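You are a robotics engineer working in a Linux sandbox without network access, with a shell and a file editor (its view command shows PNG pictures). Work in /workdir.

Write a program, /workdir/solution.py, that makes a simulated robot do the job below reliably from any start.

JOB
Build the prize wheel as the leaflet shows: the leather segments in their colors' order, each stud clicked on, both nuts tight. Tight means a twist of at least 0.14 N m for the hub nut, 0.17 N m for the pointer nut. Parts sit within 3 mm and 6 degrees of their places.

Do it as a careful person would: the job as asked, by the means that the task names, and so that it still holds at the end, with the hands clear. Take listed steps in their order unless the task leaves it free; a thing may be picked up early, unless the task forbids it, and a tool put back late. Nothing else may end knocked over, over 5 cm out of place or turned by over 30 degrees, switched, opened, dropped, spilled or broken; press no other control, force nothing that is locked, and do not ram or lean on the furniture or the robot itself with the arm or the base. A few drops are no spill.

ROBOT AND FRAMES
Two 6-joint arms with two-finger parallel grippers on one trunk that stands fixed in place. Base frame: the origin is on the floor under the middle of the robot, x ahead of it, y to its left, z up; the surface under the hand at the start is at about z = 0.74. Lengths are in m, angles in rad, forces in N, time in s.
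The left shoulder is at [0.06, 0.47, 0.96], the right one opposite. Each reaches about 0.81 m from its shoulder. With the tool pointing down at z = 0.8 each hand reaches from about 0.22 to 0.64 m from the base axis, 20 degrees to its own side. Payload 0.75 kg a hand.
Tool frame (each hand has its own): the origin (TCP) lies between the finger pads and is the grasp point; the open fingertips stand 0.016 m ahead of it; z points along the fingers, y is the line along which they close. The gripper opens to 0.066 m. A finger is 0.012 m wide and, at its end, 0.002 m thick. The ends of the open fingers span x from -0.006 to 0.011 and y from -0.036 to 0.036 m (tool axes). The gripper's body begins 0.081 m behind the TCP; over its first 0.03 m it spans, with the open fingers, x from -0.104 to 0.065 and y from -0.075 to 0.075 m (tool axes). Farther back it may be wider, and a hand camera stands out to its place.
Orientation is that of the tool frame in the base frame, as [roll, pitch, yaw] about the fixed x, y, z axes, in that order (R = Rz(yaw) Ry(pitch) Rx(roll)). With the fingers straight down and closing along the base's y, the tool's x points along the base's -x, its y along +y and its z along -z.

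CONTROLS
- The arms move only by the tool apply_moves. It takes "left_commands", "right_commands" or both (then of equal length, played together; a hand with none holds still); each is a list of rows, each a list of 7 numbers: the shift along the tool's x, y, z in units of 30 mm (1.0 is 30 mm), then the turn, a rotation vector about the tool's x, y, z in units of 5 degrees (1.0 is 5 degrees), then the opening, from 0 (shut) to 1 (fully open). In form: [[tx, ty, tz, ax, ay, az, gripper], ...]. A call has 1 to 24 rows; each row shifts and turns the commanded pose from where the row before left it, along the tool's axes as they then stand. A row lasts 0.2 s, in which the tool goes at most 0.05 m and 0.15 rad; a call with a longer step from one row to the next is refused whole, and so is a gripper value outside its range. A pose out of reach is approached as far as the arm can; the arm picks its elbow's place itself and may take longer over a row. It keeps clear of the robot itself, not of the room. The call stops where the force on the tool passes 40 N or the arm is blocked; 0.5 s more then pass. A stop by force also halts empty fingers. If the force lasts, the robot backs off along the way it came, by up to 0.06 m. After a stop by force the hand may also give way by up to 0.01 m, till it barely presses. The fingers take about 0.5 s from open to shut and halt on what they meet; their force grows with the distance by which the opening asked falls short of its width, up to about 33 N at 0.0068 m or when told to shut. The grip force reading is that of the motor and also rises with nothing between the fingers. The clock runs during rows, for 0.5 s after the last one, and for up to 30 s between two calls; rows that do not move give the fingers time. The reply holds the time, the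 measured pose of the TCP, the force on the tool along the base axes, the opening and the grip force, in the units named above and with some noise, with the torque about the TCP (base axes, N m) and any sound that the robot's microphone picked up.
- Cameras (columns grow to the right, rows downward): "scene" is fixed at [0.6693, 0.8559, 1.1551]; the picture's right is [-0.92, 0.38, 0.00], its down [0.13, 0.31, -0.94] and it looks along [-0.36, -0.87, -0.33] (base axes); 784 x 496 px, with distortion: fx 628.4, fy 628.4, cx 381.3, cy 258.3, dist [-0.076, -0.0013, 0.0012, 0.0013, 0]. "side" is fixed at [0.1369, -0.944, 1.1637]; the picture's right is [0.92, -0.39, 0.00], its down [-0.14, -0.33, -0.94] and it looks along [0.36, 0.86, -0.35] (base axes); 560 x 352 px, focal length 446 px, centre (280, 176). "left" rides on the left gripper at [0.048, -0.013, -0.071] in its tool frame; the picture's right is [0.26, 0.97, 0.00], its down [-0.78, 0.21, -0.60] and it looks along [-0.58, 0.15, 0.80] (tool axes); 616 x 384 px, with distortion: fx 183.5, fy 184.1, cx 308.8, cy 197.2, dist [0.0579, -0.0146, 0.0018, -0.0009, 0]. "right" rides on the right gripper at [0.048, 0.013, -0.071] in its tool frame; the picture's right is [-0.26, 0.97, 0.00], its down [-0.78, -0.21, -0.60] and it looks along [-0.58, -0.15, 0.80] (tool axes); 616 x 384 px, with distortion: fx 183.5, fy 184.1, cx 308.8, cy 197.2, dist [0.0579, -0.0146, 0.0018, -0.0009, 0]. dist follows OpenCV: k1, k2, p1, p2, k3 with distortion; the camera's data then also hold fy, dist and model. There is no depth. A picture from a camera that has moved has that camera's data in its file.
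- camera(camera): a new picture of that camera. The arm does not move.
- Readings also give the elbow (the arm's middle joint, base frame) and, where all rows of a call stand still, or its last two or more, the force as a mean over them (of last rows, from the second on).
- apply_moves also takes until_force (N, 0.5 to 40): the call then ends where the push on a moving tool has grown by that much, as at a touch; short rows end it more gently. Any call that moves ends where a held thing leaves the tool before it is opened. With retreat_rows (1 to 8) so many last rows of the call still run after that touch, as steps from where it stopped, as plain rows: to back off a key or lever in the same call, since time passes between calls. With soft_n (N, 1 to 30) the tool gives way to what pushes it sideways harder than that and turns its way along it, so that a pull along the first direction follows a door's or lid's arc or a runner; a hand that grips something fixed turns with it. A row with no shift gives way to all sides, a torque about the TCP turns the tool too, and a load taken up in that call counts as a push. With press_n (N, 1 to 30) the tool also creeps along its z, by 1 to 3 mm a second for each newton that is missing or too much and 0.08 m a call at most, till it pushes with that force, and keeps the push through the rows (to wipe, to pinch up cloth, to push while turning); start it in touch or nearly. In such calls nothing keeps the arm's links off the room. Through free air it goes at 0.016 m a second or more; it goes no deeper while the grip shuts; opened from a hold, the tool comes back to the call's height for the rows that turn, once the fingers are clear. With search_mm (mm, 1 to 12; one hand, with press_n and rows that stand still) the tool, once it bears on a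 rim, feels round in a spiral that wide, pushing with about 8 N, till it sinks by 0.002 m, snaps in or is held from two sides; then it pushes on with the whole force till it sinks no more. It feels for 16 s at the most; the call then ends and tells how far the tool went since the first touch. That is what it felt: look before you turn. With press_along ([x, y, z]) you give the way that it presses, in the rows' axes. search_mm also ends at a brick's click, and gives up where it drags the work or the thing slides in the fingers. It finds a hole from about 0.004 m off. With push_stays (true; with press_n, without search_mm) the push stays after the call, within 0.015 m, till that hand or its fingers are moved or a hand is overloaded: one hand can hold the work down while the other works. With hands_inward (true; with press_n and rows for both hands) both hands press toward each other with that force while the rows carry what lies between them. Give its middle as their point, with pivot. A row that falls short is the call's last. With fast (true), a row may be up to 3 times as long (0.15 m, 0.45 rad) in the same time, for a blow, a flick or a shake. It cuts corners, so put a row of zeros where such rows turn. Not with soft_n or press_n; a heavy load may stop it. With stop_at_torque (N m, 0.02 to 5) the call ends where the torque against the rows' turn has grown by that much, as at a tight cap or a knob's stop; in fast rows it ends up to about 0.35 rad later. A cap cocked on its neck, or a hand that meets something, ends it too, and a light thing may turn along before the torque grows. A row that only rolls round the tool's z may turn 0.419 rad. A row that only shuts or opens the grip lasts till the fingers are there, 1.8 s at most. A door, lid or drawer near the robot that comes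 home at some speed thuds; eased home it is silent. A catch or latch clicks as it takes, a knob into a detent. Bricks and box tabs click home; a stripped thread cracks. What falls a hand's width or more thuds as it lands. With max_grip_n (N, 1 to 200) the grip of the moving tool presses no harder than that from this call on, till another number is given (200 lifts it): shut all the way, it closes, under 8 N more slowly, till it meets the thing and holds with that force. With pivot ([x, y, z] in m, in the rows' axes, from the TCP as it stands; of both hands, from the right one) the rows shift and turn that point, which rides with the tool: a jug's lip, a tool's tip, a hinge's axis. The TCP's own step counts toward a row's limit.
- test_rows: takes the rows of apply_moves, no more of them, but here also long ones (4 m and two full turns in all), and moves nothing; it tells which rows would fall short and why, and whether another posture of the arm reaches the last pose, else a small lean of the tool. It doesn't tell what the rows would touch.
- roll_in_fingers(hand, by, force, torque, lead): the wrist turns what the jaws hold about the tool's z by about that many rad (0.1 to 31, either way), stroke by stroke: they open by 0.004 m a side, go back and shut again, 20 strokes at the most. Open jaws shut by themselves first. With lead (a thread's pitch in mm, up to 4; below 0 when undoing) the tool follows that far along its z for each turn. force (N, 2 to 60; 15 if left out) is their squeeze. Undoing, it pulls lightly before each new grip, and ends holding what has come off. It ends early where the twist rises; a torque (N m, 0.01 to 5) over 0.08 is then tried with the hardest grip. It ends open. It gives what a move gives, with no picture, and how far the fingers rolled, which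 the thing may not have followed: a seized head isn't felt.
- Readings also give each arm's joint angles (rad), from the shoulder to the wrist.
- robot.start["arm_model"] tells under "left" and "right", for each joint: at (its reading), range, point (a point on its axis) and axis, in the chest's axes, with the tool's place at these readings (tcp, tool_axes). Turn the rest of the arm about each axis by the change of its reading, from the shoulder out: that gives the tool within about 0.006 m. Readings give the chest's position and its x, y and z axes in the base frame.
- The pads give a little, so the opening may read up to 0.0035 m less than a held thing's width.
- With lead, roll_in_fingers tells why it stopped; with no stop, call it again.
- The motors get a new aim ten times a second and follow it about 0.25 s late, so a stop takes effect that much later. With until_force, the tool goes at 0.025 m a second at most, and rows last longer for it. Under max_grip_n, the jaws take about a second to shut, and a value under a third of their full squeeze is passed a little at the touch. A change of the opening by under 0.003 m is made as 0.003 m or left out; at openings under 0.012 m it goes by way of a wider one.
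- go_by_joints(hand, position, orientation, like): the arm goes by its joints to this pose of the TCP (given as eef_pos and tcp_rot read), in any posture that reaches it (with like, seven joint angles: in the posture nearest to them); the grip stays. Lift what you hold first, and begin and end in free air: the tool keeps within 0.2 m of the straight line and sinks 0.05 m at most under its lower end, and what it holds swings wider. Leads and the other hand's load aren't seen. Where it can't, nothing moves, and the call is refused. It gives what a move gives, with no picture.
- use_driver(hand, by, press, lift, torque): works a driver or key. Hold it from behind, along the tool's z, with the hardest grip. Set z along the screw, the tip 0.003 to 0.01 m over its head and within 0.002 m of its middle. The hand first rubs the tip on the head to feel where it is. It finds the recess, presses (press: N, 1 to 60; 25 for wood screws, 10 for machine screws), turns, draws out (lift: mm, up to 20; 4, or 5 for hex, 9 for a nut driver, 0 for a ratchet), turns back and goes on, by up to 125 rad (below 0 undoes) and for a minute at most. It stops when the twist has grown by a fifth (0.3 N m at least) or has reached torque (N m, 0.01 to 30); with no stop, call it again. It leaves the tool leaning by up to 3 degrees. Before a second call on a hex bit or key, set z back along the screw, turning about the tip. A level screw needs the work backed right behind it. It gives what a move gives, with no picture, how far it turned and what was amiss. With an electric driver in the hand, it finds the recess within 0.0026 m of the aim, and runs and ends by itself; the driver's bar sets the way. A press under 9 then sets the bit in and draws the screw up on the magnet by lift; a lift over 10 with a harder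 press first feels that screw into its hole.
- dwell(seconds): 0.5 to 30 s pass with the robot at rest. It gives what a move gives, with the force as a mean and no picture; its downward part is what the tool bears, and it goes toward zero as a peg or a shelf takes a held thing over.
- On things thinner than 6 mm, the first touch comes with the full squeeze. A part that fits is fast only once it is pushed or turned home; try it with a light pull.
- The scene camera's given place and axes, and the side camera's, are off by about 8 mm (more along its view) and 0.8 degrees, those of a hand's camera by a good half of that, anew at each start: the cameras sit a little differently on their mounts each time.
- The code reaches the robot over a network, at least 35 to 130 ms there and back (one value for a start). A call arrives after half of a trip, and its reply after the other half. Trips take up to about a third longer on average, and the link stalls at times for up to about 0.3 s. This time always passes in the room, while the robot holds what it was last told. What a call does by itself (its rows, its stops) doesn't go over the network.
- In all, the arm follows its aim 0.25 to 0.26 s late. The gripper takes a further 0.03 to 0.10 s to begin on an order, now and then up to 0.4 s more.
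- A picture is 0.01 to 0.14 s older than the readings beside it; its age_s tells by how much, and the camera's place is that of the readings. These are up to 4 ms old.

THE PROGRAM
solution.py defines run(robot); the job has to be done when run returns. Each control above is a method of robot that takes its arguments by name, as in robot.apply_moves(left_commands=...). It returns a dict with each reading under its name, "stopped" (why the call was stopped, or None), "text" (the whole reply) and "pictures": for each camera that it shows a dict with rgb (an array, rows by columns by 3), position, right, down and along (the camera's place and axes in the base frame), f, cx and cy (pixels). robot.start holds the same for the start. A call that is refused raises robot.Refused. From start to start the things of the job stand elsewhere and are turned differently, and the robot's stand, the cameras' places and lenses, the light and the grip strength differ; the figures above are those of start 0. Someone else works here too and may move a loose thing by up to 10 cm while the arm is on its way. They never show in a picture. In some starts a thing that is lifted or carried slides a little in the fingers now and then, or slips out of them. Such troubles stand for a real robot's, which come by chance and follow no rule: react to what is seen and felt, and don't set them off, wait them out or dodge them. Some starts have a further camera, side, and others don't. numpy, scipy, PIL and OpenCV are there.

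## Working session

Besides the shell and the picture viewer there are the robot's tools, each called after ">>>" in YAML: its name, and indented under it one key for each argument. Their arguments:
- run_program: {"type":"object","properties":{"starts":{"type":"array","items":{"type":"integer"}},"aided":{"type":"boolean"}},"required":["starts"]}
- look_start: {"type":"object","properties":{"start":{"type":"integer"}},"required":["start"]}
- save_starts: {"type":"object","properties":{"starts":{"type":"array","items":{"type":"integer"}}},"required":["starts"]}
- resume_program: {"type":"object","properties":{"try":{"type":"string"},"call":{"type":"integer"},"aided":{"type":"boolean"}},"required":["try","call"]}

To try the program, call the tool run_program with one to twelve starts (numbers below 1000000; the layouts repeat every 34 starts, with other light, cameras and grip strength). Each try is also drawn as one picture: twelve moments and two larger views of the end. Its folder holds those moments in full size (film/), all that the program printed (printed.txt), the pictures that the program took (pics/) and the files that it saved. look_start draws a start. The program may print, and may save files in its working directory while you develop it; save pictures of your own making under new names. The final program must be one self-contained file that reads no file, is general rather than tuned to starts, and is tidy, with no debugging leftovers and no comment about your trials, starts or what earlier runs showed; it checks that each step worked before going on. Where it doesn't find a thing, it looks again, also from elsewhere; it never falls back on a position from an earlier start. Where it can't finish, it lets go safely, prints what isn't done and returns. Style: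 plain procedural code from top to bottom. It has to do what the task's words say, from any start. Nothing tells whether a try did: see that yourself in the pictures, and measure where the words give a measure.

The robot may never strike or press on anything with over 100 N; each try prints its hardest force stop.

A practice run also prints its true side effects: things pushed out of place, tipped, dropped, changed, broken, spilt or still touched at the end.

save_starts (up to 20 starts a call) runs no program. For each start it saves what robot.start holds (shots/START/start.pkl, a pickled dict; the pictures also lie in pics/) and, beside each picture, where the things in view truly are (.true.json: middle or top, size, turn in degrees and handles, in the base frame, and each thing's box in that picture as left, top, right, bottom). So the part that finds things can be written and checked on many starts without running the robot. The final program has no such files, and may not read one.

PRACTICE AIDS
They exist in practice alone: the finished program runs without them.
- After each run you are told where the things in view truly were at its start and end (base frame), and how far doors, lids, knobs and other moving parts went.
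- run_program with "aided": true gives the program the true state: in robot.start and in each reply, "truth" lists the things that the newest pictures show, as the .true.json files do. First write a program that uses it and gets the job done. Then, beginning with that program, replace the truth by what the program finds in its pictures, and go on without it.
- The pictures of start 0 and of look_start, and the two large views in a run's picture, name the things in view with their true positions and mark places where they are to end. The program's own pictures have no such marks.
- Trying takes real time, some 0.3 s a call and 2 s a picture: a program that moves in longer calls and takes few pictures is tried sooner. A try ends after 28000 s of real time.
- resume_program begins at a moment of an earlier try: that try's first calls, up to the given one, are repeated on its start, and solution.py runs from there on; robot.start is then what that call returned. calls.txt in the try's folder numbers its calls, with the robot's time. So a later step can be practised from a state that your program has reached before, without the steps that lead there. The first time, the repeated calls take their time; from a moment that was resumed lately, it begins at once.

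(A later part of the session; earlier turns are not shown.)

```bash
cd /workdir; cat src/h_handling.py
```

```text
# ---------------------------------------------------------------- keeping track of the parts

def middle(thing):
    return carry(place(thing), thing.shape.middle)


def unsettle(thing, amount):
    """Allows for a thing having moved by some millimetres in the ways that are open to it."""
    if thing.parent in world.hands.values():
        loosen(thing, amount * np.array([MM, 0.1 * MM, MM, 0.003, 0.03, 0.003]), place(thing.parent) @ pose(PAD))
    elif thing.mounted:
        loosen(thing, amount * MM / PIN_CIRCLE * np.r_[0, 0, 0, 0, 0, thing.kind == 'disc'])
        unsettle(thing.parent, amount / 2)
    else:
        loosen(thing, amount * np.array([MM, MM, 0.05 * MM, 0.001, 0.001, 0.3 * MM / thing.shape.radius]),
               pose(middle(thing)))


def look(hand, *things):
    """Takes a picture and fits things in it. Each thing's `seen` tells whether the picture bore it out."""
    view = snap(hand)
    for thing in things:
        thing.seen = track(view, thing)
        if thing.seen is False and thing.kind != 'mat':
            unsettle(thing, 5)
            thing.seen = track(view, thing)
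    log('look', *('%s%s%.0f' % (t.name[:4].strip() + t.name[5:6] * (t.kind == 'stud'), {True: '+', False: '-', None: '?'}[t.seen], t.score * 100) for t in things))
    return view


def wheel():
    """The big parts that show where the wheel stands."""
    return [thing for thing in map(world.things.get, ('plinth', 'disc', *SEGMENTS, 'cover'))
            if thing and (thing.mounted or thing.kind == 'plinth')]


def vantage(hand, point, distance, twist=0.0):
    """A free pose of the tool that points at a spot from about that far."""
    way = outward(hand, point)
    choices = itertools.product((0, 0.02, 0.04, 0.07, 0.1, 0.15, 0.2), range(0, 50, 8))
    for extra, tilt in sorted(choices, key=lambda choice: choice[0] + choice[1] * MM):
        tool = pose(point, tool_axes(way + twist, tilt * DEG, way)) @ pose([0.02, 0, -distance - extra])
        if strain(hand, tool) < np.inf and room(tool, FULL_OPENING) > 0.012:
            return tool
    raise Trouble('there is no place to look from')


def views_of(point, distance, twists):
    hand = nearest_hand(point)
    hand.grip, views = 1.0, []
    for twist in twists:
        travel(hand, vantage(hand, point, distance, twist * DEG))
        views.append(look(hand, world.things['mat']))
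    return views


def examine(name, point):
    """Looks closely at whether and how a part lies at a point."""
    kind = PARTS[name][0]
    point = np.r_[point[:2], floor_height(point) + 8 * MM]
    if kind in CIRCLES:
        return match_part(name, views_of(point, 0.035, (-110, 0, 110)), point)
    return find_part(name, views_of(point, 0.035 + SHAPES[kind].radius, (-60, 60)), True, (point, 0.04))


def likely_places(name, views):
    if PARTS[name][0] in CIRCLES:
        return round_spots(views, PARTS[name][0], [world.things.get(name)])[:2]
    return [middle(world.things[name])] if find_part(name, views, True) else []


def locate(name):
    """Makes sure of where and how a loose part lies, looking ever wider for it."""
    thing = world.things.get(name)
    if thing and thing.sure:
        return thing
    last_seen = [np.r_[middle(thing)[:2], MAT]] if thing else []
    for wider in range(4):
        if wider == 0:
            points = last_seen
        elif wider == 1:
            points = last_seen and likely_places(name, views_of(last_seen[0], 0.13, (-110, 0, 110)))
        else:
            points = likely_places(name, survey(-80 * (wider == 2)))
        if any(examine(name, point) for point in points):
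            thing = world.things[name]
            log('located', name, middle(thing), 'lean %.0f' % (lean(place(thing)) / DEG), truth_near(thing))
            thing.sure = True
            return thing
        log('not found', name, wider)
    raise Trouble(f'the {name} is not to be found')


# ---------------------------------------------------------------- picking and placing

def over(hand, tool, height):
    """A pose above another, drawn back along the fingers as far as the arm's reach demands."""
    ways = [raised(backed(tool, share * height), (1 - share) * height) for share in np.linspace(0, 1, 5)]
    return next((way for way in ways if reachable(hand, way, 0.1)), ways[-1])


def same_turn(frame, like):
    """A round part's pose, turned about its axis to resemble another."""
    between = inverse(frame) @ like
    return turned(frame, np.arctan2(between[1, 0] - between[0, 1], between[0, 0] + between[1, 1]))


def grips(hand, thing):
    """Whether the shut fingers stand as far apart as a thing is wide."""
    return abs(hand.opening + 1.2 * MM - thing.shape.width) < 3.5 * MM


def grasp(thing, plan):
    """Shuts the fingers on a thing."""
    hand, first = plan.hand, place(thing)
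    hand.grip = approach_opening(thing) / FULL_OPENING

    def goal():
        return (place(thing) if thing.shape.symmetry else same_turn(place(thing), first)) @ plan.grip

    travel(hand, over(hand, goal(), 0.06))
    look(hand, thing, world.things['mat'])
    if thing.seen is False:
        thing.sure = False
        raise Trouble(f'the {thing.name} is not where it was')
    glide(hand, over(hand, goal(), 0.024))
    look(hand, thing)
    if thing.seen is False or room(goal(), approach_opening(thing)) < -1 * MM or not reachable(hand, goal(), 0.1):
        thing.sure = thing.seen
        raise Trouble(f'the {thing.name} cannot be gripped as planned')
    above = over(hand, goal(), 0.02)
    poise(hand, above, goal(), 0.9 * MM)
    creep(hand, (goal() - above)[:3, 3] + (above - place(hand))[2, 3] * Z)
    log('grasp', thing.name, mmdeg(gap(goal(), place(hand))))
    set_grip(hand, 0)
    if not grips(hand, thing):
        log('opening', hand.opening)
        thing.sure = False
        raise Trouble(f'the fingers missed the {thing.name}')


def take(thing, plan):
    """Grips a thing and lifts it."""
    hand = plan.hand
    grasp(thing, plan)
    hang(thing, hand)
    hand.held, thing.mounted = thing, False
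    loosen(thing, np.r_[1 * MM, 1.5 * MM, 0.5 * MM, 0.02, 0.02, 0.04], place(hand) @ pose(PAD))
    glide(hand, over(hand, place(hand), 0.03))
    look(hand, thing)
    log('held', hand.opening, mmdeg(gap(inverse(plan.grip), thing.local)))
    check_hold(hand)


def check_hold(hand):
    if not grips(hand, hand.held):
        raise Trouble(f'the {hand.held.name} has slipped')


def open_and_back_off(hand, thing):
    relax(hand)
    set_grip(hand, release_opening(thing))
    glide(hand, over(hand, place(hand), 0.04))


def put_down(hand, target):
    """Leaves the held thing on the mat."""
    thing = hand.held

    def goal():
        frame = target if lean(target) > 5 * DEG or thing.shape.symmetry else same_turn(target, place(thing))
        return set_on_floor(thing, inverse(thing.local), frame @ inverse(thing.local))

    travel(hand, over(hand, set_on_floor(thing, inverse(thing.local), target @ inverse(thing.local)), 0.025))
    unsettle(thing, 1)
    look(hand, thing, world.things['mat'])
    check_hold(hand)
    glide(hand, raised(goal(), 3 * MM))
    glide(hand, goal(), force=-1.5 * Z)
    log('put down', mmdeg(gap(goal(), place(hand))))
    hang(thing, None)
    hand.held = None
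    open_and_back_off(hand, thing)
    if lean(place(thing)) < 50 * DEG:
        upright = rested(thing.shape, same_turn(np.eye(4), place(thing))[:3, :3], middle(thing))
        put_thing(thing.name, thing.kind, upright, np.diag(np.square([2 * MM, 2 * MM, 0.3 * MM, 0.003, 0.003, 0.05])))
        look(hand, thing)
    thing.sure = lean(target) < 5 * DEG and thing.seen


def stroke(thing, plan, push):
    """Moves a thing by pressing the fingertips on its top."""
    hand, before = plan.hand, place(thing)
    hand.grip = plan.opening / FULL_OPENING
    travel(hand, over(hand, plan.tools[0], 0.035))
    look(hand, thing)
    if thing.seen is False and not thing.mounted:
        thing.sure = False
        raise Trouble(f'the {thing.name} is not where it was')
    tools = [place(thing) @ inverse(before) @ tool for tool in plan.tools]
    glide(hand, raised(tools[0], 5 * MM))
    glide(hand, tools[0], force=-push * Z)
    start = place(hand)
    follow(hand, [joints_at(hand, tool) for tool in tools[1:] + tools[-1:]], force=-push * Z)
    log('stroke', mmdeg(gap(tools[0], start)), mmdeg(gap(tools[-1], place(hand))))
    end = place(hand)
    relax(hand)
    glide(hand, over(hand, place(hand), 0.04))
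    return start, end


def wheel_turn():
    return heading(world.things['disc'].local[:3, 0])


def turn_wheel(goal, tolerance):
    """Dials the wheel to an angle on the plinth."""
    disc = world.things['disc']
    for _ in range(8):
        rest = wrap(goal - wheel_turn())
        log('wheel', rest / DEG)
        if abs(rest) < tolerance:
            return
        step = rest / np.ceil(abs(rest) / (75 * DEG))
        plan = plan_dial(step) or plan_dial(step / 2)
        if plan is None:
            raise Trouble('the wheel is out of reach')
        tips = [carry(inverse(place(disc)) @ tool, FINGERTIP.mean(0)) for tool in stroke(disc, plan, 3.5)]
        disc.local = turned(disc.local, wrap(heading(tips[1]) - heading(tips[0])))
        unsettle(disc, 3 + 5 * abs(step))
        before = wheel_turn()
        look(plan.hand, *wheel())
        log('dial error', wrap(wheel_turn() - before) / DEG, truth_line(['disc']))
    raise Trouble('the wheel does not turn as it should')


def slide(thing):
    plan = plan_slide(thing) if thing.kind in ('segment', 'arrow') else None
    if plan is None:
        thing.sure = False
        raise Trouble(f'the {thing.name} is out of reach')
    start, end = stroke(thing, plan, 5)
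    thing.local = end @ inverse(start) @ thing.local
    thing.sure = False


def drag_plinth(handle, rate):
    """Slides the plinth over the mat for as long as that improves its place."""
    plinth = world.things['plinth']
    for _ in range(3):
        plan = plan_drag(handle, rate)
        if plan is None:
            return
        hand = plan.hand
        log('DRAG', hand.name, plan.tilt, plan.shift)
        grasp(handle, plan)
        start, lag = place(hand), 0
        goal = pose(plan.shift) @ start
        for _ in range(4):
            path = np.array(line(hand, place(hand), goal, 0.008)) + lag
            follow(hand, [*path, path[-1]], force=2.5 * plan.shift / norm(plan.shift) - 2 * Z)
            log('dragged', (place(hand) - start)[:3, 3], force(hand))
            lag += joints_at(hand, goal) - hand.joints
            if norm((goal - place(hand))[:2, 3]) < 6 * MM:
                break
        relax(hand)
        plinth.local = pose((carry(place(hand), PAD) - carry(start, PAD)) * [1, 1, 0]) @ plinth.local
        loosen(plinth, [3 * MM, 3 * MM, 0, 0, 0, 0.03 + 0.6 * norm(plan.shift)])
        unsettle(world.things['disc'], 5)
        open_and_back_off(hand, handle)
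        travel(hand, vantage(hand, place(plinth)[:3, 3] + 0.06 * Z, 0.11, 0.0))
        look(hand, plinth, world.things['disc'], world.things['mat'])
        log('plinth', place(plinth)[:3, 3], heading(place(plinth)[:3, 0]) / DEG, truth_line(['plinth', 'disc']))
```

```bash
cd /workdir; cat src/g_plan.py
```

```text
# ---------------------------------------------------------------- choosing grips and places

# Where the pads take each kind of part (mm), and the tool's yaws that fit it (degrees; None for any).
GRIPS = {'plinth': ((0, 0, 36), None), 'bush': ((0, 0, 8), None), 'disc': ((0, 0, 22), None),
         'segment': ((-3.3, 0, 7), (90, 270)), 'stud': ((0, 0, 6.5), None), 'cover': ((0, 0, 8), None),
         'hub nut': ((0, 0, 12), None), 'post': ((0, 0, 36), (0, 90, 180, 270)), 'arrow': ((10, 0, 6.2), (0, 180)),
         'pointer nut': ((0, 0, 10.5), None)}
FINGERTIP = BLADE[:2] * [MM, 0, MM]
EASY_SPAN = 0.55
PRESS_OPENING = 4 * MM
CELL = 4 * MM


def skin(shape, spacing):
    """Points along all edges of a shape."""
    return np.vstack([np.linspace(*ends, int(norm(ends[1] - ends[0]) / spacing) + 2) for ends in shape.ends])


BARE_FINGER, BARE_BODY = solid([BLADE, KNUCKLE, FINGER_ROOT]), solid([BODY])
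FINGER_SKIN, BODY_SKIN = skin(BARE_FINGER, 4 * MM), skin(BARE_BODY, 10 * MM)
MAT_CORE = solid([prism(mirrored([(163, 418), (-163, 418)]), 0, 8)])


def distance_to(shape, frame, points):
    """How near points come to a shape, up to 2 cm."""
    points, nearest = carry(inverse(frame), points), 0.02
    for hull in shape.hulls:
        near = points[norm(points - hull.middle) < hull.radius + 0.02]
        if len(near):
            nearest = min(nearest, (near @ hull.planes[:, :3].T + hull.planes[:, 3]).max(1).min())
    return nearest


def leaflet_distance(points):
    """How near points come to the room of the leaflet, which leans back behind the mat."""
    offset = points - place(world.things['mat'])[:3, 3]
    front = MAT_SIZE[0] / 2 + 0.3 * offset[:, 2] - offset[:, 0]
    return np.maximum(front, abs(offset[:, 1]) - 0.25).min()


def room(tool, opening, skip=None):
    """The least distance of the gripper from things. Table and mat, which may be touched, count as smaller."""
    pieces = [(BARE_FINGER, frame, FINGER_SKIN) for frame in finger_frames(tool, opening)]
    pieces.append((BARE_BODY, tool, BODY_SKIN))
    points = np.vstack([carry(frame, spots) for _, frame, spots in pieces])
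    nearest = min(points[:, 2].min() - TABLE + 4 * MM, leaflet_distance(points))
    for thing in world.things.values():
        frame = place(thing)
        if thing.kind == 'mat':
            distance = distance_to(MAT_CORE, frame, points)
            nearest = min(nearest, max(distance, 1.5 * MM + distance / 4))
        elif thing is not skip and norm((frame - tool)[:2, 3]) < thing.shape.radius + 0.22:
            corners = carry(frame, thing.shape.points)
            nearest = min(nearest, distance_to(thing.shape, frame, points),
                          *(distance_to(shape, piece, corners) for shape, piece, _ in pieces))
    return nearest


def crowding(tool, opening, skip=None, turn=0.0):
    """How cramped the gripper is, with the wheel turned by an angle; infinite if it touches."""
    disc = world.things['disc']
    present, disc.local = disc.local, turned(disc.local, turn)
    free = room(tool, opening, skip)
    disc.local = present
    return np.inf if free < 1 * MM else np.interp(free / MM, (1, 2, 5), (3.5, 1.2, 0))


def strain(hand, tool):
    """How awkward a pose is for the arm; infinite if it or the way up from it is out of reach."""
    joints = joints_at(hand, tool)
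    if (joints < JOINT_RANGE[0]).any() or (joints > JOINT_RANGE[1] - 0.1).any() or joints[5] < JOINT_RANGE[0, 5] + 0.1:
        return np.inf
    if not reachable(hand, raised(tool, 0.03), 0.1):
        return np.inf
    return 0.1 * joints[5] ** 2 + 0.5 * joints[3] ** 2 + 3 * max(0, 0.95 - joints[2])


def option(frame, cost=0.0, turn=0.0):
    """A pose to choose, with its cost and the turn of the wheel that it needs."""
    return Record(frame=frame, cost=cost, turn=turn)


def cheapest(hand, options, opening, skip, limit):
    """The tool pose with the lowest cost under a limit, counting strain and crowding."""
    best = None
    rated = [option(choice.frame, choice.cost + strain(hand, choice.frame), choice.turn)
             for choice in options if choice.cost < limit]
    for choice in sorted(rated, key=lambda choice: choice.cost):
        if choice.cost >= limit:
            break
        choice.cost += crowding(choice.frame, opening, skip, choice.turn)
        if choice.cost < limit:
            best, limit = choice, choice.cost
    return best


def pads_at(point, axes, floor, aside=0.0):
    """The tool with its pads at or beside a point, or as much higher as keeps its tips off a floor."""
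    point = point + aside * axes[:, 0]
    tips = (FINGERTIP - PAD) @ axes[2] + point[2]
    return pose(point - axes @ PAD + max(0, floor + 2 * MM - tips.min()) * Z, axes)


def tips_on(point, axes):
    """The tool with its fingertips resting on a point."""
    return pose(point - axes @ FINGERTIP.mean(0) + np.ptp(FINGERTIP @ axes[2]) / 2 * Z, axes)


def approach_opening(thing):
    return min(thing.shape.width + 14 * MM, FULL_OPENING)


def release_opening(thing):
    return thing.shape.width + 8 * MM


def leeway(thing):
    """How far off its middle a part may be gripped, to keep clear of what is next to it."""
    return (0, -2 * MM, 2 * MM) if thing.kind == 'stud' else (0,)


def plan_move(thing, places, most_tilt=45, keep_turn=False):
    """The best hand and grip with which an upright thing gets to one of some places, or None."""
    along_mat = heading((inverse(place(thing)) @ place(world.things['mat']))[:3, 0]) / DEG
    point, yaws = np.array(GRIPS[thing.kind][0]) * MM, GRIPS[thing.kind][1] or along_mat + np.arange(0, 360, 18)
    groups = [[yaw] for yaw in yaws] if keep_turn or thing.shape.symmetry == 1 else [yaws]
    tilts = sorted(range(-most_tilt, most_tilt + 1, 5), key=abs)
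    best, limit = None, np.inf
    for tilt, hand, group, aside in itertools.product(tilts, world.hands.values(), groups, leeway(thing)):
        grips = [pads_at(point, tool_axes(yaw * DEG, tilt * DEG), 0, aside) for yaw in group]
        starts = [option(place(thing) @ grip, max(tilt / 15, -tilt / 20) + 0.5 * bool(aside)) for grip in grips]
        start = cheapest(hand, starts, approach_opening(thing), None, limit)
        if start:
            ends = [option(end.frame @ grip, start.cost + end.cost, end.turn) for end in places for grip in grips]
            end = cheapest(hand, ends, release_opening(thing), thing, limit)
            if end:
                grip, limit = inverse(place(thing)) @ start.frame, end.cost
                best = Record(hand=hand, grip=grip, target=end.frame @ inverse(grip), turn=end.turn, cost=end.cost,
                              tilt=tilt)
    return best


def clearance(skip):
    """A function that tells how far points on the table are from things."""
    free = np.ones((400, 250), np.uint8)
    for thing in world.things.values():
        if thing.kind != 'mat' and thing not in skip:
            cells = (carry(place(thing), thing.shape.points)[:, :2] + [0, 0.8]) / CELL
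            cv2.fillConvexPoly(free, cv2.convexHull(cells.round().astype(np.int32)), 0)
    distances = cv2.distanceTransform(free, cv2.DIST_L2, 5) * CELL

    def at(points):
        cells = np.clip((points[..., :2] + [0, 0.8]) / CELL, 0, [249, 399]).round().astype(int)
        return distances[cells[..., 1], cells[..., 0]]
    return at


def free_places(thing, receiver, giver):
    """Places on the mat where one hand can leave a thing upright for another."""
    radius = norm((thing.shape.points - thing.shape.middle)[:, :2]).max()
    points = np.array([(x, y, MAT) for x in np.arange(0.28, 0.62, 0.01) for y in np.arange(-0.5, 0.5, 0.01)])
    free = clearance([thing])(points) - radius
    costs = ((0.04 - free).clip(0) / 0.02 + (span(receiver, points) - EASY_SPAN).clip(0) / 0.01
             + (span(giver, points) - EASY_SPAN).clip(0) / 0.05 + norm(points - place(thing)[:3, 3]) / 0.5
             + ~on_mat(points, radius + 0.025) * 0.5)
    costs[(free < 8 * MM) | ~on_mat(points, min(radius + 0.01, 0.04))] = np.inf
    places = []
    while len(places) < 5 and costs.min() < np.inf:
        places.append((points[costs.argmin()], costs.min()))
        costs[norm(points - places[-1][0]) < 0.035] = np.inf
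    yaws = np.arange(0, 360, 30) * DEG if thing.shape.symmetry in (1, 4) else [0.0]
    return [option(rested(thing.shape, spin(yaw * Z), point), cost) for point, cost in places for yaw in yaws]


def plan_righting(thing):
    """A grip and a place with which a tumbled part gets upright, or else onto its side in the open; or None."""
    frame = place(thing)
    point = carry(frame, np.array(GRIPS[thing.kind][0]) * MM)
    hand, floor = nearest_hand(point), carry(frame, thing.shape.points)[:, 2].min()
    lines = [frame[:3, :3] @ spin(yaw * DEG * Z) @ Y for yaw in GRIPS[thing.kind][1] or range(0, 360, 10)]
    flattest = min(abs(across[2]) for across in lines)
    yaws = {round(heading(across) / DEG - 90) for across in lines if abs(across[2]) < flattest + 0.03}
    if thing.kind == 'stud' and abs(frame[2, 2]) < 0.3:
        yaws |= {round(heading(frame[:3, 2]) / DEG + side) for side in (-90, 90)}
    spots = {tuple(end.frame[:2, 3]): end for end in free_places(thing, hand, hand)}.values()
    choices = []
    for yaw, aside, first, last in itertools.product(yaws, leeway(thing), range(-45, 46, 5), range(-45, 46, 5)):
        tool = pads_at(point, tool_axes(yaw * DEG, first * DEG), floor, aside)
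        left = np.arccos(np.clip(tool_axes(0, last * DEG)[2] @ tool[:3, :3].T @ frame[:3, 2], -1, 1)) / DEG
        if left < 27 or 65 < left < 110:
            cost = max(0, left - 12) / 6 if left < 27 else 9 + max(0, left - 88) / 5
            choices.append((cost + (first ** 2 + last ** 2) / 1500 + 0.5 * bool(aside), (yaw, aside, first), last, tool))
    best, limit, starts = None, np.inf, {}
    for cost, key, last, tool in sorted(choices, key=lambda choice: choice[0]):
        if key not in starts:
            starts[key] = cheapest(hand, [option(tool)], approach_opening(thing), None, limit - cost)
        if starts[key]:
            grip = inverse(frame) @ tool
            ends = [option(set_on_floor(thing, grip, pose(end.frame[:3, 3], tool_axes(way * DEG, last * DEG))),
                           cost + starts[key].cost + end.cost)
                    for end in spots for way in range(0, 360, 30) if cost + end.cost < limit]
            for end in ends:
                top = (end.frame @ inverse(grip))[:3, 2]
                end.cost += (top[2] < 0.5) * (1 + np.cos(heading(top) - outward(hand, end.frame[:3, 3])))
            end = cheapest(hand, ends, release_opening(thing), thing, limit)
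            if end:
                best, limit = Record(hand=hand, grip=grip, target=end.frame @ inverse(grip), cost=end.cost), end.cost
    return best


def set_on_floor(thing, grip, tool):
    """The tool raised or lowered until its tips or the thing in its grip meet the floor."""
    points = np.vstack([carry(tool @ inverse(grip), thing.shape.points), carry(tool, FINGERTIP)])
    return raised(tool, floor_height(tool[:3, 3]) - points[:, 2].min())


def plan_dial(turn):
    """The hand and the poses with which shut fingertips turn the wheel by an angle, or None."""
    disc, best, limit = world.things['disc'], None, np.inf
    shares = np.linspace(0, 1, 2 * int(abs(turn) / 0.25) + 3)
    segments = [thing.local[:3, 3] for thing in world.things.values()
                if thing.kind == 'segment' and thing.parent is disc]
    for tilt, hand, sector, side in itertools.product(range(0, 40, 8), world.hands.values(), range(6), (17, -17)):
        point = spin((60 * sector + side) * DEG * Z) @ [0.078, 0, 7.8 * MM]
        point[2] += 14 * MM * any(norm(point - segment) < 0.035 for segment in segments)
        points = [carry(turned(place(disc), share * turn), point) for share in shares]
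        way = outward(hand, points[len(points) // 2])
        tools = [tips_on(point, tool_axes(way, tilt * DEG)) for point in points]
        cost = tilt / 15 + max(strain(hand, tool) for tool in tools) + hand.name.startswith('l') * 0.1
        for share, tool in zip(shares, tools):
            if cost < limit:
                cost += crowding(raised(tool, 6 * MM), 0, None, share * turn) / len(tools)
        if cost < limit:
            best, limit = Record(hand=hand, tools=tools, opening=0), cost
    return best


def plan_press(stud):
    """The hand, its pose and the turn of the wheel with which the fingertips bear on a stud, or None."""
    disc, best = world.things['disc'], None
    for hand in world.hands.values():
        options = []
        for turn, tilt, twist in itertools.product(np.arange(-150, 181, 30) * DEG, range(0, 21, 4), (0, -90, 90)):
            top = carry(turned(place(disc), turn) @ stud.local, stud.shape.height * Z)
            axes = tool_axes(outward(hand, top) + twist * DEG, tilt * DEG, outward(hand, top))
            options.append(option(tips_on(top, axes), tilt / 10 + (3 + abs(turn)) * bool(turn), turn))
        choice = cheapest(hand, options, PRESS_OPENING, stud, best.cost if best else np.inf)
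        if choice:
            best, choice.hand = choice, hand
    return best


def plan_slide(thing):
    """The hand and the poses with which two fingertips slide a flat part to where it is easier to grip, or None."""
    frame, free = place(thing), clearance([thing])
    top = carry(frame, np.array([*GRIPS[thing.kind][0][:2], 0]) * MM + thing.shape.height * Z)
    hand, outline = nearest_hand(top), skin(thing.shape, 0.01)
    way, least = outward(hand, top), min(free(carry(frame, outline)).min(), 6 * MM)
    grips = [pads_at(np.array(GRIPS[thing.kind][0]) * MM, tool_axes(yaw * DEG, tilt * DEG), 0)
             for yaw in GRIPS[thing.kind][1] or [0, 60, 120] for tilt in (-30, -15, 0, 15, 30)]

    def trouble(frame):
        wrists = np.array([carry(frame @ grip, -LINKS[2] * Z) for grip in grips])
        return max(span(hand, wrists).min(), 0.5) - 2 * min(free(carry(frame, outline)).min(), 0.015)

    choices = []
    for length, bearing, turn in itertools.product((0, 0.02, 0.04, 0.07), range(0, 360, 30), (-35, -20, 0, 20, 35)):
        moves = [pose(top + share * length * spin(bearing * DEG * Z)[:, 0], spin(share * turn * DEG * Z)) @ pose(-top)
                 for share in np.linspace(0, 1, 6)]
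        swept = np.array([carry(move @ frame, outline) for move in moves])
        climbs = (on_mat(swept) & (swept[..., 2] < MAT - 3 * MM)).sum(1)
        if free(swept).min() >= least and climbs.max() <= climbs[0] + 2 and in_work_area(swept[-1]).all():
            if on_mat(carry(moves[-1], top), 0.01) or not on_mat(top):
                choices.append((trouble(moves[-1] @ frame) + 0.05 * length, turn, moves))
    for cost, turn, moves in sorted(choices, key=lambda choice: choice[0])[:40]:
        for tilt in range(0, 50, 5):
            tools = [move @ tips_on(top, tool_axes(way - turn * DEG / 2, tilt * DEG)) for move in moves]
            if cost < trouble(frame) and all(strain(hand, tool) + crowding(tool, 0.014, thing) < 4 for tool in tools):
                return Record(hand=hand, tools=tools, opening=0.014)
    return None


def plan_drag(handle, rate):
    """A move of the plinth by a handle on its spindle. rate tells the cost of places for spindle and pointer pin."""
    plinth = world.things['plinth']
    frame = place(plinth)
    free = clearance([thing for thing in world.things.values() if thing.mounted or thing is plinth])
    outline = carry(frame, skin(solid([plinth.shape.hulls[0].points / MM]), 0.01))
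    corners = carry(frame, plinth.shape.hulls[0].points)
    shifts = np.array([(x, y, 0) for x in np.arange(-0.2, 0.1, 0.01) for y in np.arange(-0.3, 0.3, 0.01)] + [0 * Z])
    costs = rate(frame[:3, 3] + shifts, carry(frame, POINTER_PIN * X) + shifts) + norm(shifts) / 0.3
    for shift in shifts[np.argsort(costs)[:np.count_nonzero(costs < costs[-1] - 0.3)]]:
        if (on_mat(corners + shift, -0.01) >= on_mat(corners, -0.01)).all() and all(
                free(outline + share * shift).min() >= min(free(outline).min() - CELL, 0.01 + 0.1 * norm(share * shift))
                for share in np.linspace(0.1, 1, 10)):
            plan = plan_move(handle, [option(pose(shift) @ place(handle))], 35, keep_turn=True)
            if plan:
                plan.shift = shift
                return plan
    return None
```

```bash
cd /workdir; cat src/f_motion.py src/e_survey.py
```

```text
# ---------------------------------------------------------------- moving an arm

FULL_OPENING = 0.066
TRAVEL_HEIGHT = 0.878
JOINT_STIFFNESS = np.array([43, 265, 227, 10.4, 37, 10.4])
PAD = np.array([3.5, 0, 11]) * MM
SURVEY = ((0.29, 0.1, 0.96, 15), (0.37, 0.06, 0.97, 15), (0.46, 0.14, 0.96, 15), (0.52, 0.27, 0.95, 150),
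          (0.56, 0.4, 0.95, 15), (0.45, 0.44, 0.96, 15), (0.31, 0.42, 0.96, 15))


def begin_motion(robot):
    world.robot, world.clicks = robot, 0
    for hand in world.hands.values():
        hand.slack, hand.grip, hand.reply = np.zeros(6), 1.0, robot.start
        hand.command = hand.joints - droop(hand, hand.joints)[0]


def joints_at(hand, tool):
    """The joint readings at which the tool truly has a pose."""
    return joints_for(hand.side, inverse(place(hand.parent)) @ tool, LINKS + hand.errors[6:]) - hand.errors[:6]


def tool_at(hand, joints):
    return place(hand.parent) @ chain(hand.side, joints + hand.errors[:6], LINKS + hand.errors[6:])[0]


def reachable(hand, tool, stretch=0.0):
    joints = joints_at(hand, tool)
    return (joints > JOINT_RANGE[0] - stretch * (np.arange(6) == 2)).all() and (joints < JOINT_RANGE[1]).all()


def levers(hand, joints, point):
    """How fast each joint moves a point of the tool."""
    frame, motions = chain(hand.side, joints)
    return motions[:3, :6] + np.cross(motions[3:, :6].T, carry(frame, point)).T


def droop(hand, joints):
    """How far the joints sag under the arm's weight, and how far their friction lets them trail."""
    speeds = levers(hand, joints, -0.1 * Z)
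    sag = -speeds[2] * [0, 0.04, 0.033, 0, 0, 0]
    return sag, np.array([0.0022 / norm(speeds[:, 0]), -0.026 * speeds[2, 1], 0.008, 0.003, 0.003, 0.0045])


def free_joints(hand):
    """Where the joints come to rest under their present aim if nothing touches the arm."""
    sag, play = droop(hand, hand.joints)
    return hand.command + sag - play * hand.slack


def anchor(hand, share=1.0):
    """Infers from the readings of a free arm where its motors aim."""
    hand.command = hand.command + share * (hand.joints - free_joints(hand))


def recall(hand):
    """Puts the arm of the estimate where the last readings have it."""
    hand.opening = hand.reply[hand.name + '_grip_width']
    set_joints(hand, joints_for(hand.side, inverse(hand.shoulder) @ tool_reading(hand.reply, hand.name)))


def take_reply(hand, reply):
    hand.reply = reply
    recall(hand)
    world.clicks += any(line.startswith('heard') and 'snap' in line for line in reply['text'].splitlines())
    if 'commanded pose is now the measured one' in reply['text']:
        hand.command, hand.slack = hand.joints, np.zeros(6)


def drive(hand, path, **options):
    """Sends the motors' aim through a list of joint angles. Tells whether a torque that was asked for ended it."""
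    rows = []
    for joints in path:
        start, frame = hand.command, chain(hand.side, hand.command)[0]
        whole = gap(frame, chain(hand.side, joints)[0])
        count = int(max(norm(whole[:3]) / 0.04, norm(whole[3:]) / 0.13, abs(joints - start).max() / 0.16)) + 1
        for share in np.arange(1, count + 1) / count:
            before, frame = frame, chain(hand.side, start + share * (joints - start))[0]
            rows.append([*(gap(before, frame) / np.repeat([0.03, 5 * DEG], 3)).tolist(), float(hand.grip)])
        hand.command, hand.slack = joints, np.clip(hand.slack + (joints - start) / droop(hand, joints)[1], -1, 1)
    for first in range(0, len(rows), 24):
        take_reply(hand, world.robot.apply_moves(**{hand.name + '_commands': rows[first:first + 24]}, **options))
        if hand.reply['stopped']:
            anchor(hand, 'commanded pose is now the measured one' not in hand.reply['text'])
            if 'stop_at_torque' in options and 'limit' not in hand.reply['stopped']:
                return True
            raise Trouble(f'the {hand.name} arm was {hand.reply["stopped"]}')
        if 'out of reach' in hand.reply['text']:
            anchor(hand)
            raise Trouble(f'the {hand.name} arm cannot go where it should')
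    return False


def follow(hand, path, force=None, learn=0.5, **options):
    """Moves the joints along a path in spite of sag and friction, bearing on what it touches with a force.

    learn is how far the end of the path may be trusted to lie in free air.
    """
    aims, before, slack = [], free_joints(hand), hand.slack
    for joints in path:
        sag, play = droop(hand, joints)
        if force is not None:
            joints = joints + force @ levers(hand, joints, PAD) / JOINT_STIFFNESS
        slack = np.where(abs(joints - before) > 5e-4, np.sign(joints - before), slack)
        aims.append(joints - sag + play * slack)
        before = joints
    stopped = drive(hand, aims, **options)
    anchor(hand, learn if force is None else 0.0)
    return stopped


def line(hand, start, goal, spacing=0.02):
    """Joint angles along a straight move of the tool."""
    step = gap(start, goal)
    count = int(max(norm(step[:3]) / spacing, norm(step[3:]) / 0.1)) + 1
    return [joints_at(hand, nudge(start, step * share)) for share in np.arange(1, count + 1) / count]


def glide(hand, goal, spacing=0.02, **options):
    follow(hand, line(hand, place(hand), goal, spacing), **options)


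def poise(hand, goal, onward, tolerance, tries=3):
    """Brings a free tool to a goal, each joint coming from the side that suits going on to another pose."""
    joints = joints_at(hand, goal)
    ways = np.where(joints_at(hand, onward) - joints < -1e-3, -1, 1)
    run_up = joints - ways * droop(hand, joints)[1] * [1, 0.5, 1, 1, 1, 1]
    path = line(hand, place(hand), goal)
    for _ in range(tries):
        follow(hand, path + [run_up, run_up, joints], learn=0)
        path, miss = [], carry(place(hand), PAD) - carry(goal, PAD)
        log('poise', (miss * 1e3).round(1))
        if miss[2] > 7 * MM:
            raise Trouble(f'something is in the way of the {hand.name} hand')
        anchor(hand)
        if norm(miss * [1, 1, 0.4]) < tolerance:
            return


def creep(hand, shift):
    """Moves a poised tool on by a short shift, slowly and with no joint turning back."""
    step = joints_at(hand, pose(shift) @ place(hand)) - hand.joints
    shares = np.linspace(0, 1, int(norm(shift) / 0.004) + 2)[1:]
    follow(hand, free_joints(hand) + np.outer(shares, step), learn=0)


def relax(hand):
    """Takes all push out of the arm, which friction then holds where it is."""
    drive(hand, [hand.joints - droop(hand, hand.joints)[0]])
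    hand.slack = np.zeros(6)


def set_grip(hand, opening, squeeze=200):
    """Opens or shuts the fingers on the spot."""
    hand.grip = min(opening / FULL_OPENING, 1.0)
    rows = [[0] * 6 + [float(hand.grip)]]
    take_reply(hand, world.robot.apply_moves(**{hand.name + '_commands': rows}, max_grip_n=squeeze))


def lowest(hand, tool):
    """How far down the gripper and its load reach."""
    points = [carry(tool, GRIPPER_CORNERS)]
    if hand.held:
        points.append(carry(tool @ hand.held.local, hand.held.shape.points))
    return np.vstack(points)[:, 2].min()


def aloft(hand, tool):
    """The pose raised over all parts, and drawn toward the shoulder if it is too far out there."""
    tool = raised(tool, max(0.0, TRAVEL_HEIGHT - lowest(hand, tool)))
    inward = (hand.shoulder - tool)[:3, 3] * [1, 1, 0]
    while joints_at(hand, tool)[2] < JOINT_RANGE[0, 2] - 0.15 and norm(tool[:2, 3] - hand.shoulder[:2, 3]) > 0.3:
        tool = pose(0.005 * inward) @ tool
    return tool


def sweep(hand, goal):
    """Takes the tool up, over everything and down to a goal."""
    start, end = aloft(hand, place(hand)), aloft(hand, goal)
    path = line(hand, place(hand), start, 0.035)
    twists = joints_at(hand, start)[5], joints_at(hand, end)[5]
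    wrists = [carry(frame, -LINKS[2] * Z) for frame in (start, end)]
    count = int(max(norm(wrists[1] - wrists[0]) / 0.07, abs(twists[1] - twists[0]) / 0.25, 2)) + 1
    for share in np.arange(1, count + 1) / count:
        axis = (1 - share) * start[:3, 2] + share * end[:3, 2]
        axes = tool_axes(0, np.arctan2(norm(axis[:2]), -axis[2]), heading(axis))
        joints = joints_at(hand, pose((1 - share) * wrists[0] + share * wrists[1] + LINKS[2] * axes[:, 2], axes))
        joints[5] = (1 - share) * twists[0] + share * twists[1]
        path.append(joints_at(hand, aloft(hand, tool_at(hand, joints))))
    follow(hand, path + path[-1:] + line(hand, end, goal, 0.03), learn=1.0)


def park(hand):
    rest = pose([0.28, -0.5 * hand.side, 0.98], tool_axes(0))
    if norm((place(hand) - rest)[:3, 3]) > 0.05:
        sweep(hand, rest)


def travel(hand, goal):
    """Takes the tool to a goal, with the other arm out of the way."""
    for other in world.hands.values():
        if other is not hand:
            park(other)
    sweep(hand, goal)


def snap(hand):
    view = make_view(hand, world.robot.camera(camera=hand.name)['pictures'][hand.name])
    enter(view)
    return view


def outward(hand, point):
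    return heading(np.asarray(point) - hand.shoulder[:3, 3])


def span(hand, points):
    """The level distance of points from a hand's shoulder."""
    return norm(np.asarray(points)[..., :2] - hand.shoulder[:2, 3])


def nearest_hand(point):
    return min(world.hands.values(), key=lambda hand: span(hand, point))


def survey(twist=0):
    """Pictures of the whole work area from both hands, with the cameras turned by some degrees."""
    views = []
    for hand in world.hands.values():
        hand.grip = 1.0
        for x, y, z, yaw in SURVEY:
            point = np.array([x, -hand.side * y - 0.05, z])
            goals = (pose(point, tool_axes((yaw + twist) * DEG * hand.side, tilt * DEG, outward(hand, point)))
                     for tilt in range(0, 45, 4))
            goal = next((goal for goal in goals if reachable(hand, goal)), None)
            if goal is not None:
                travel(hand, goal)
                views.append(snap(hand))
    return views


SEGMENTS = ('blue', 'cream', 'red', 'green', 'black', 'yellow')
STUDS = tuple(f'stud {number}' for number in range(1, 7))
PARTS = {'plinth': ('plinth', 'slate'), 'disc': ('disc', 'brown'), **{name: ('segment', name) for name in SEGMENTS},
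         'cover': ('cover', 'silver'), 'bush': ('bush', 'silver'), 'arrow': ('arrow', 'orange'),
         'post': ('post', 'brown'), 'hub nut': ('hub nut', 'black'), 'pointer nut': ('pointer nut', None),
         **{name: ('stud', None) for name in STUDS}}


def find_camera_mount(views):
    """Learns how a camera sits on its gripper from the fingers in its pictures."""
    view = Record(**vars(views[0]))
    view.rgb = np.percentile([other.rgb for other in views], 75, axis=0).astype(np.float32)
    camera, sides = view.hand.camera, finger_frames(np.eye(4), view.opening)
    blades = solid([carry(side, BLADE * MM) / MM for side in sides])
    blades.sharp[:] = False
    for reaches in ((24, 18, 12, 9, 6, 4), (4, 3, 2, 1.5)):
        tool = inverse(camera.local)
        rows = relative_sway(view.hand.wobble, camera)
        roots = [(solid([KNUCKLE * [1.1, 1, 1], FINGER_ROOT]), tool @ side) for side in sides]
        if reaches[0] > 4:
            fit = Record(frame=tool)
        fit = fit_shape(view, blades, fit.frame, tool, rows @ world.covariance @ rows.T, roots, reaches)
    if fit.score > 0.6:
        correct(0.5 * fit.rows @ rows, 0.5 * (fit.misses - fit.rows @ gap(fit.frame, tool)))
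    return fit.score


def find_mat(views):
    cell, seen = 4 * MM, np.zeros((250, 400), np.uint8)
    for view in views:
        enter(view)
        ground = spot(view, pixel_grid(view), MAT)[0]
        blue = cv2.erode(((colour_map(view) == 0) & view.inside).astype(np.uint8), disk(3)) > 0
        near = norm(ground - place(view.hand.camera)[:3, 3]) < 0.45
        cells = ((ground[blue & near & in_work_area(ground), :2] + [0, 0.8]) / cell).astype(int)
        seen[cells[:, 0], cells[:, 1]] = 1
    seen = cv2.morphologyEx(cv2.morphologyEx(seen, cv2.MORPH_CLOSE, disk(3)), cv2.MORPH_OPEN, disk(5))
    if not seen.any():
        raise Trouble('the mat is not to be seen')
    corners = (cv2.boxPoints(cv2.minAreaRect(cv2.findNonZero(seen)))[:, ::-1] + 0.5) * cell - [0, 0.8]
    short = min(corners[1] - corners[0], corners[2] - corners[1], key=norm)
    mat = put_thing('mat', 'mat', pose([*corners.mean(0), TABLE], spin(wrap(heading(short), np.pi) * Z)),
                    np.diag(np.square([5 * MM, 5 * MM, 0.1 * MM, 1e-4, 1e-4, 0.01])))
    for view in views:
        enter(view)
        track(view, mat)


def find_part(name, views, tumbled=False, around=None):
    """Searches views for a part and enters it where it shows best. Tells whether it was found."""
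    kind, colour = PARTS[name]
    skip = [world.things.get(name)]
    found = []
    for view in views:
        enter(view)
        best_of_patch = {fit.label: fit for fit in reversed(search(view, kind, colour, skip, tumbled, around))}
        found += [fit for fit in best_of_patch.values() if fit.score > 0.6]
    groups = [sorted((fit for fit in found if norm(fit.point - first.point) < doubt_of_place(first)),
                     key=lambda fit: -fit.merit) for first in found]
    for hand in world.hands.values():
        recall(hand)
    group = max(groups, key=lambda fits: fits[0].merit + 0.1 * (fits[1].merit if fits[1:] else 0), default=None)
    if group is None or group[0].merit < 1.2:
        return False
    thing = put_thing(name, kind, group[0].rest, resting_doubt(SHAPES[kind], group[0].rest))
    for fit in group:
        if fit.merit > 1.2:
            enter(fit.view)
            absorb(fit.view, thing, fit)
            recall(fit.view.hand)
    return True


def match_part(name, views, point):
    """Enters a small part as close views show it near a point. Tells whether it is there."""
    kind = PARTS[name][0]
    frame, merit = match_stance(views, SHAPES[kind], point, [world.things.get(name)])
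    log('match', name, '%.2f lean %.0f' % (merit, lean(frame) / DEG), ((carry(frame, SHAPES[kind].middle) - point) * 1e3).round(1))
    if merit > 0.42:
        thing = put_thing(name, kind, frame, resting_doubt(SHAPES[kind], frame, 2 * MM, 0.15))
        for view in views:
            enter(view)
            log('  track', track(view, thing), '%.2f' % thing.score)
    recall(views[0].hand)
    return merit > 0.42


def doubt_of_place(fit):
    return 0.012 if 'mat' in world.things else 0.05


def study(views):
    """Works out the arms' errors, the mat and all parts from a round of pictures."""
    for hand in world.hands.values():
        own = [view for view in views if view.hand is hand]
        find_camera_mount(own)
        learn_cast(own)
    large = [name for name, (kind, _) in PARTS.items() if kind not in CIRCLES]
    for name in large:
        find_part(name, views)
    find_mat(views)
    for name in large:
        if find_part(name, views):
            world.things[name].sure = True
    for kind in CIRCLES:
        for name, point in zip([name for name in PARTS if PARTS[name][0] == kind], round_spots(views, kind, [])):
            frame = rested(SHAPES[kind], np.eye(3), point)
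            put_thing(name, kind, frame, resting_doubt(SHAPES[kind], frame, 3 * MM))
```

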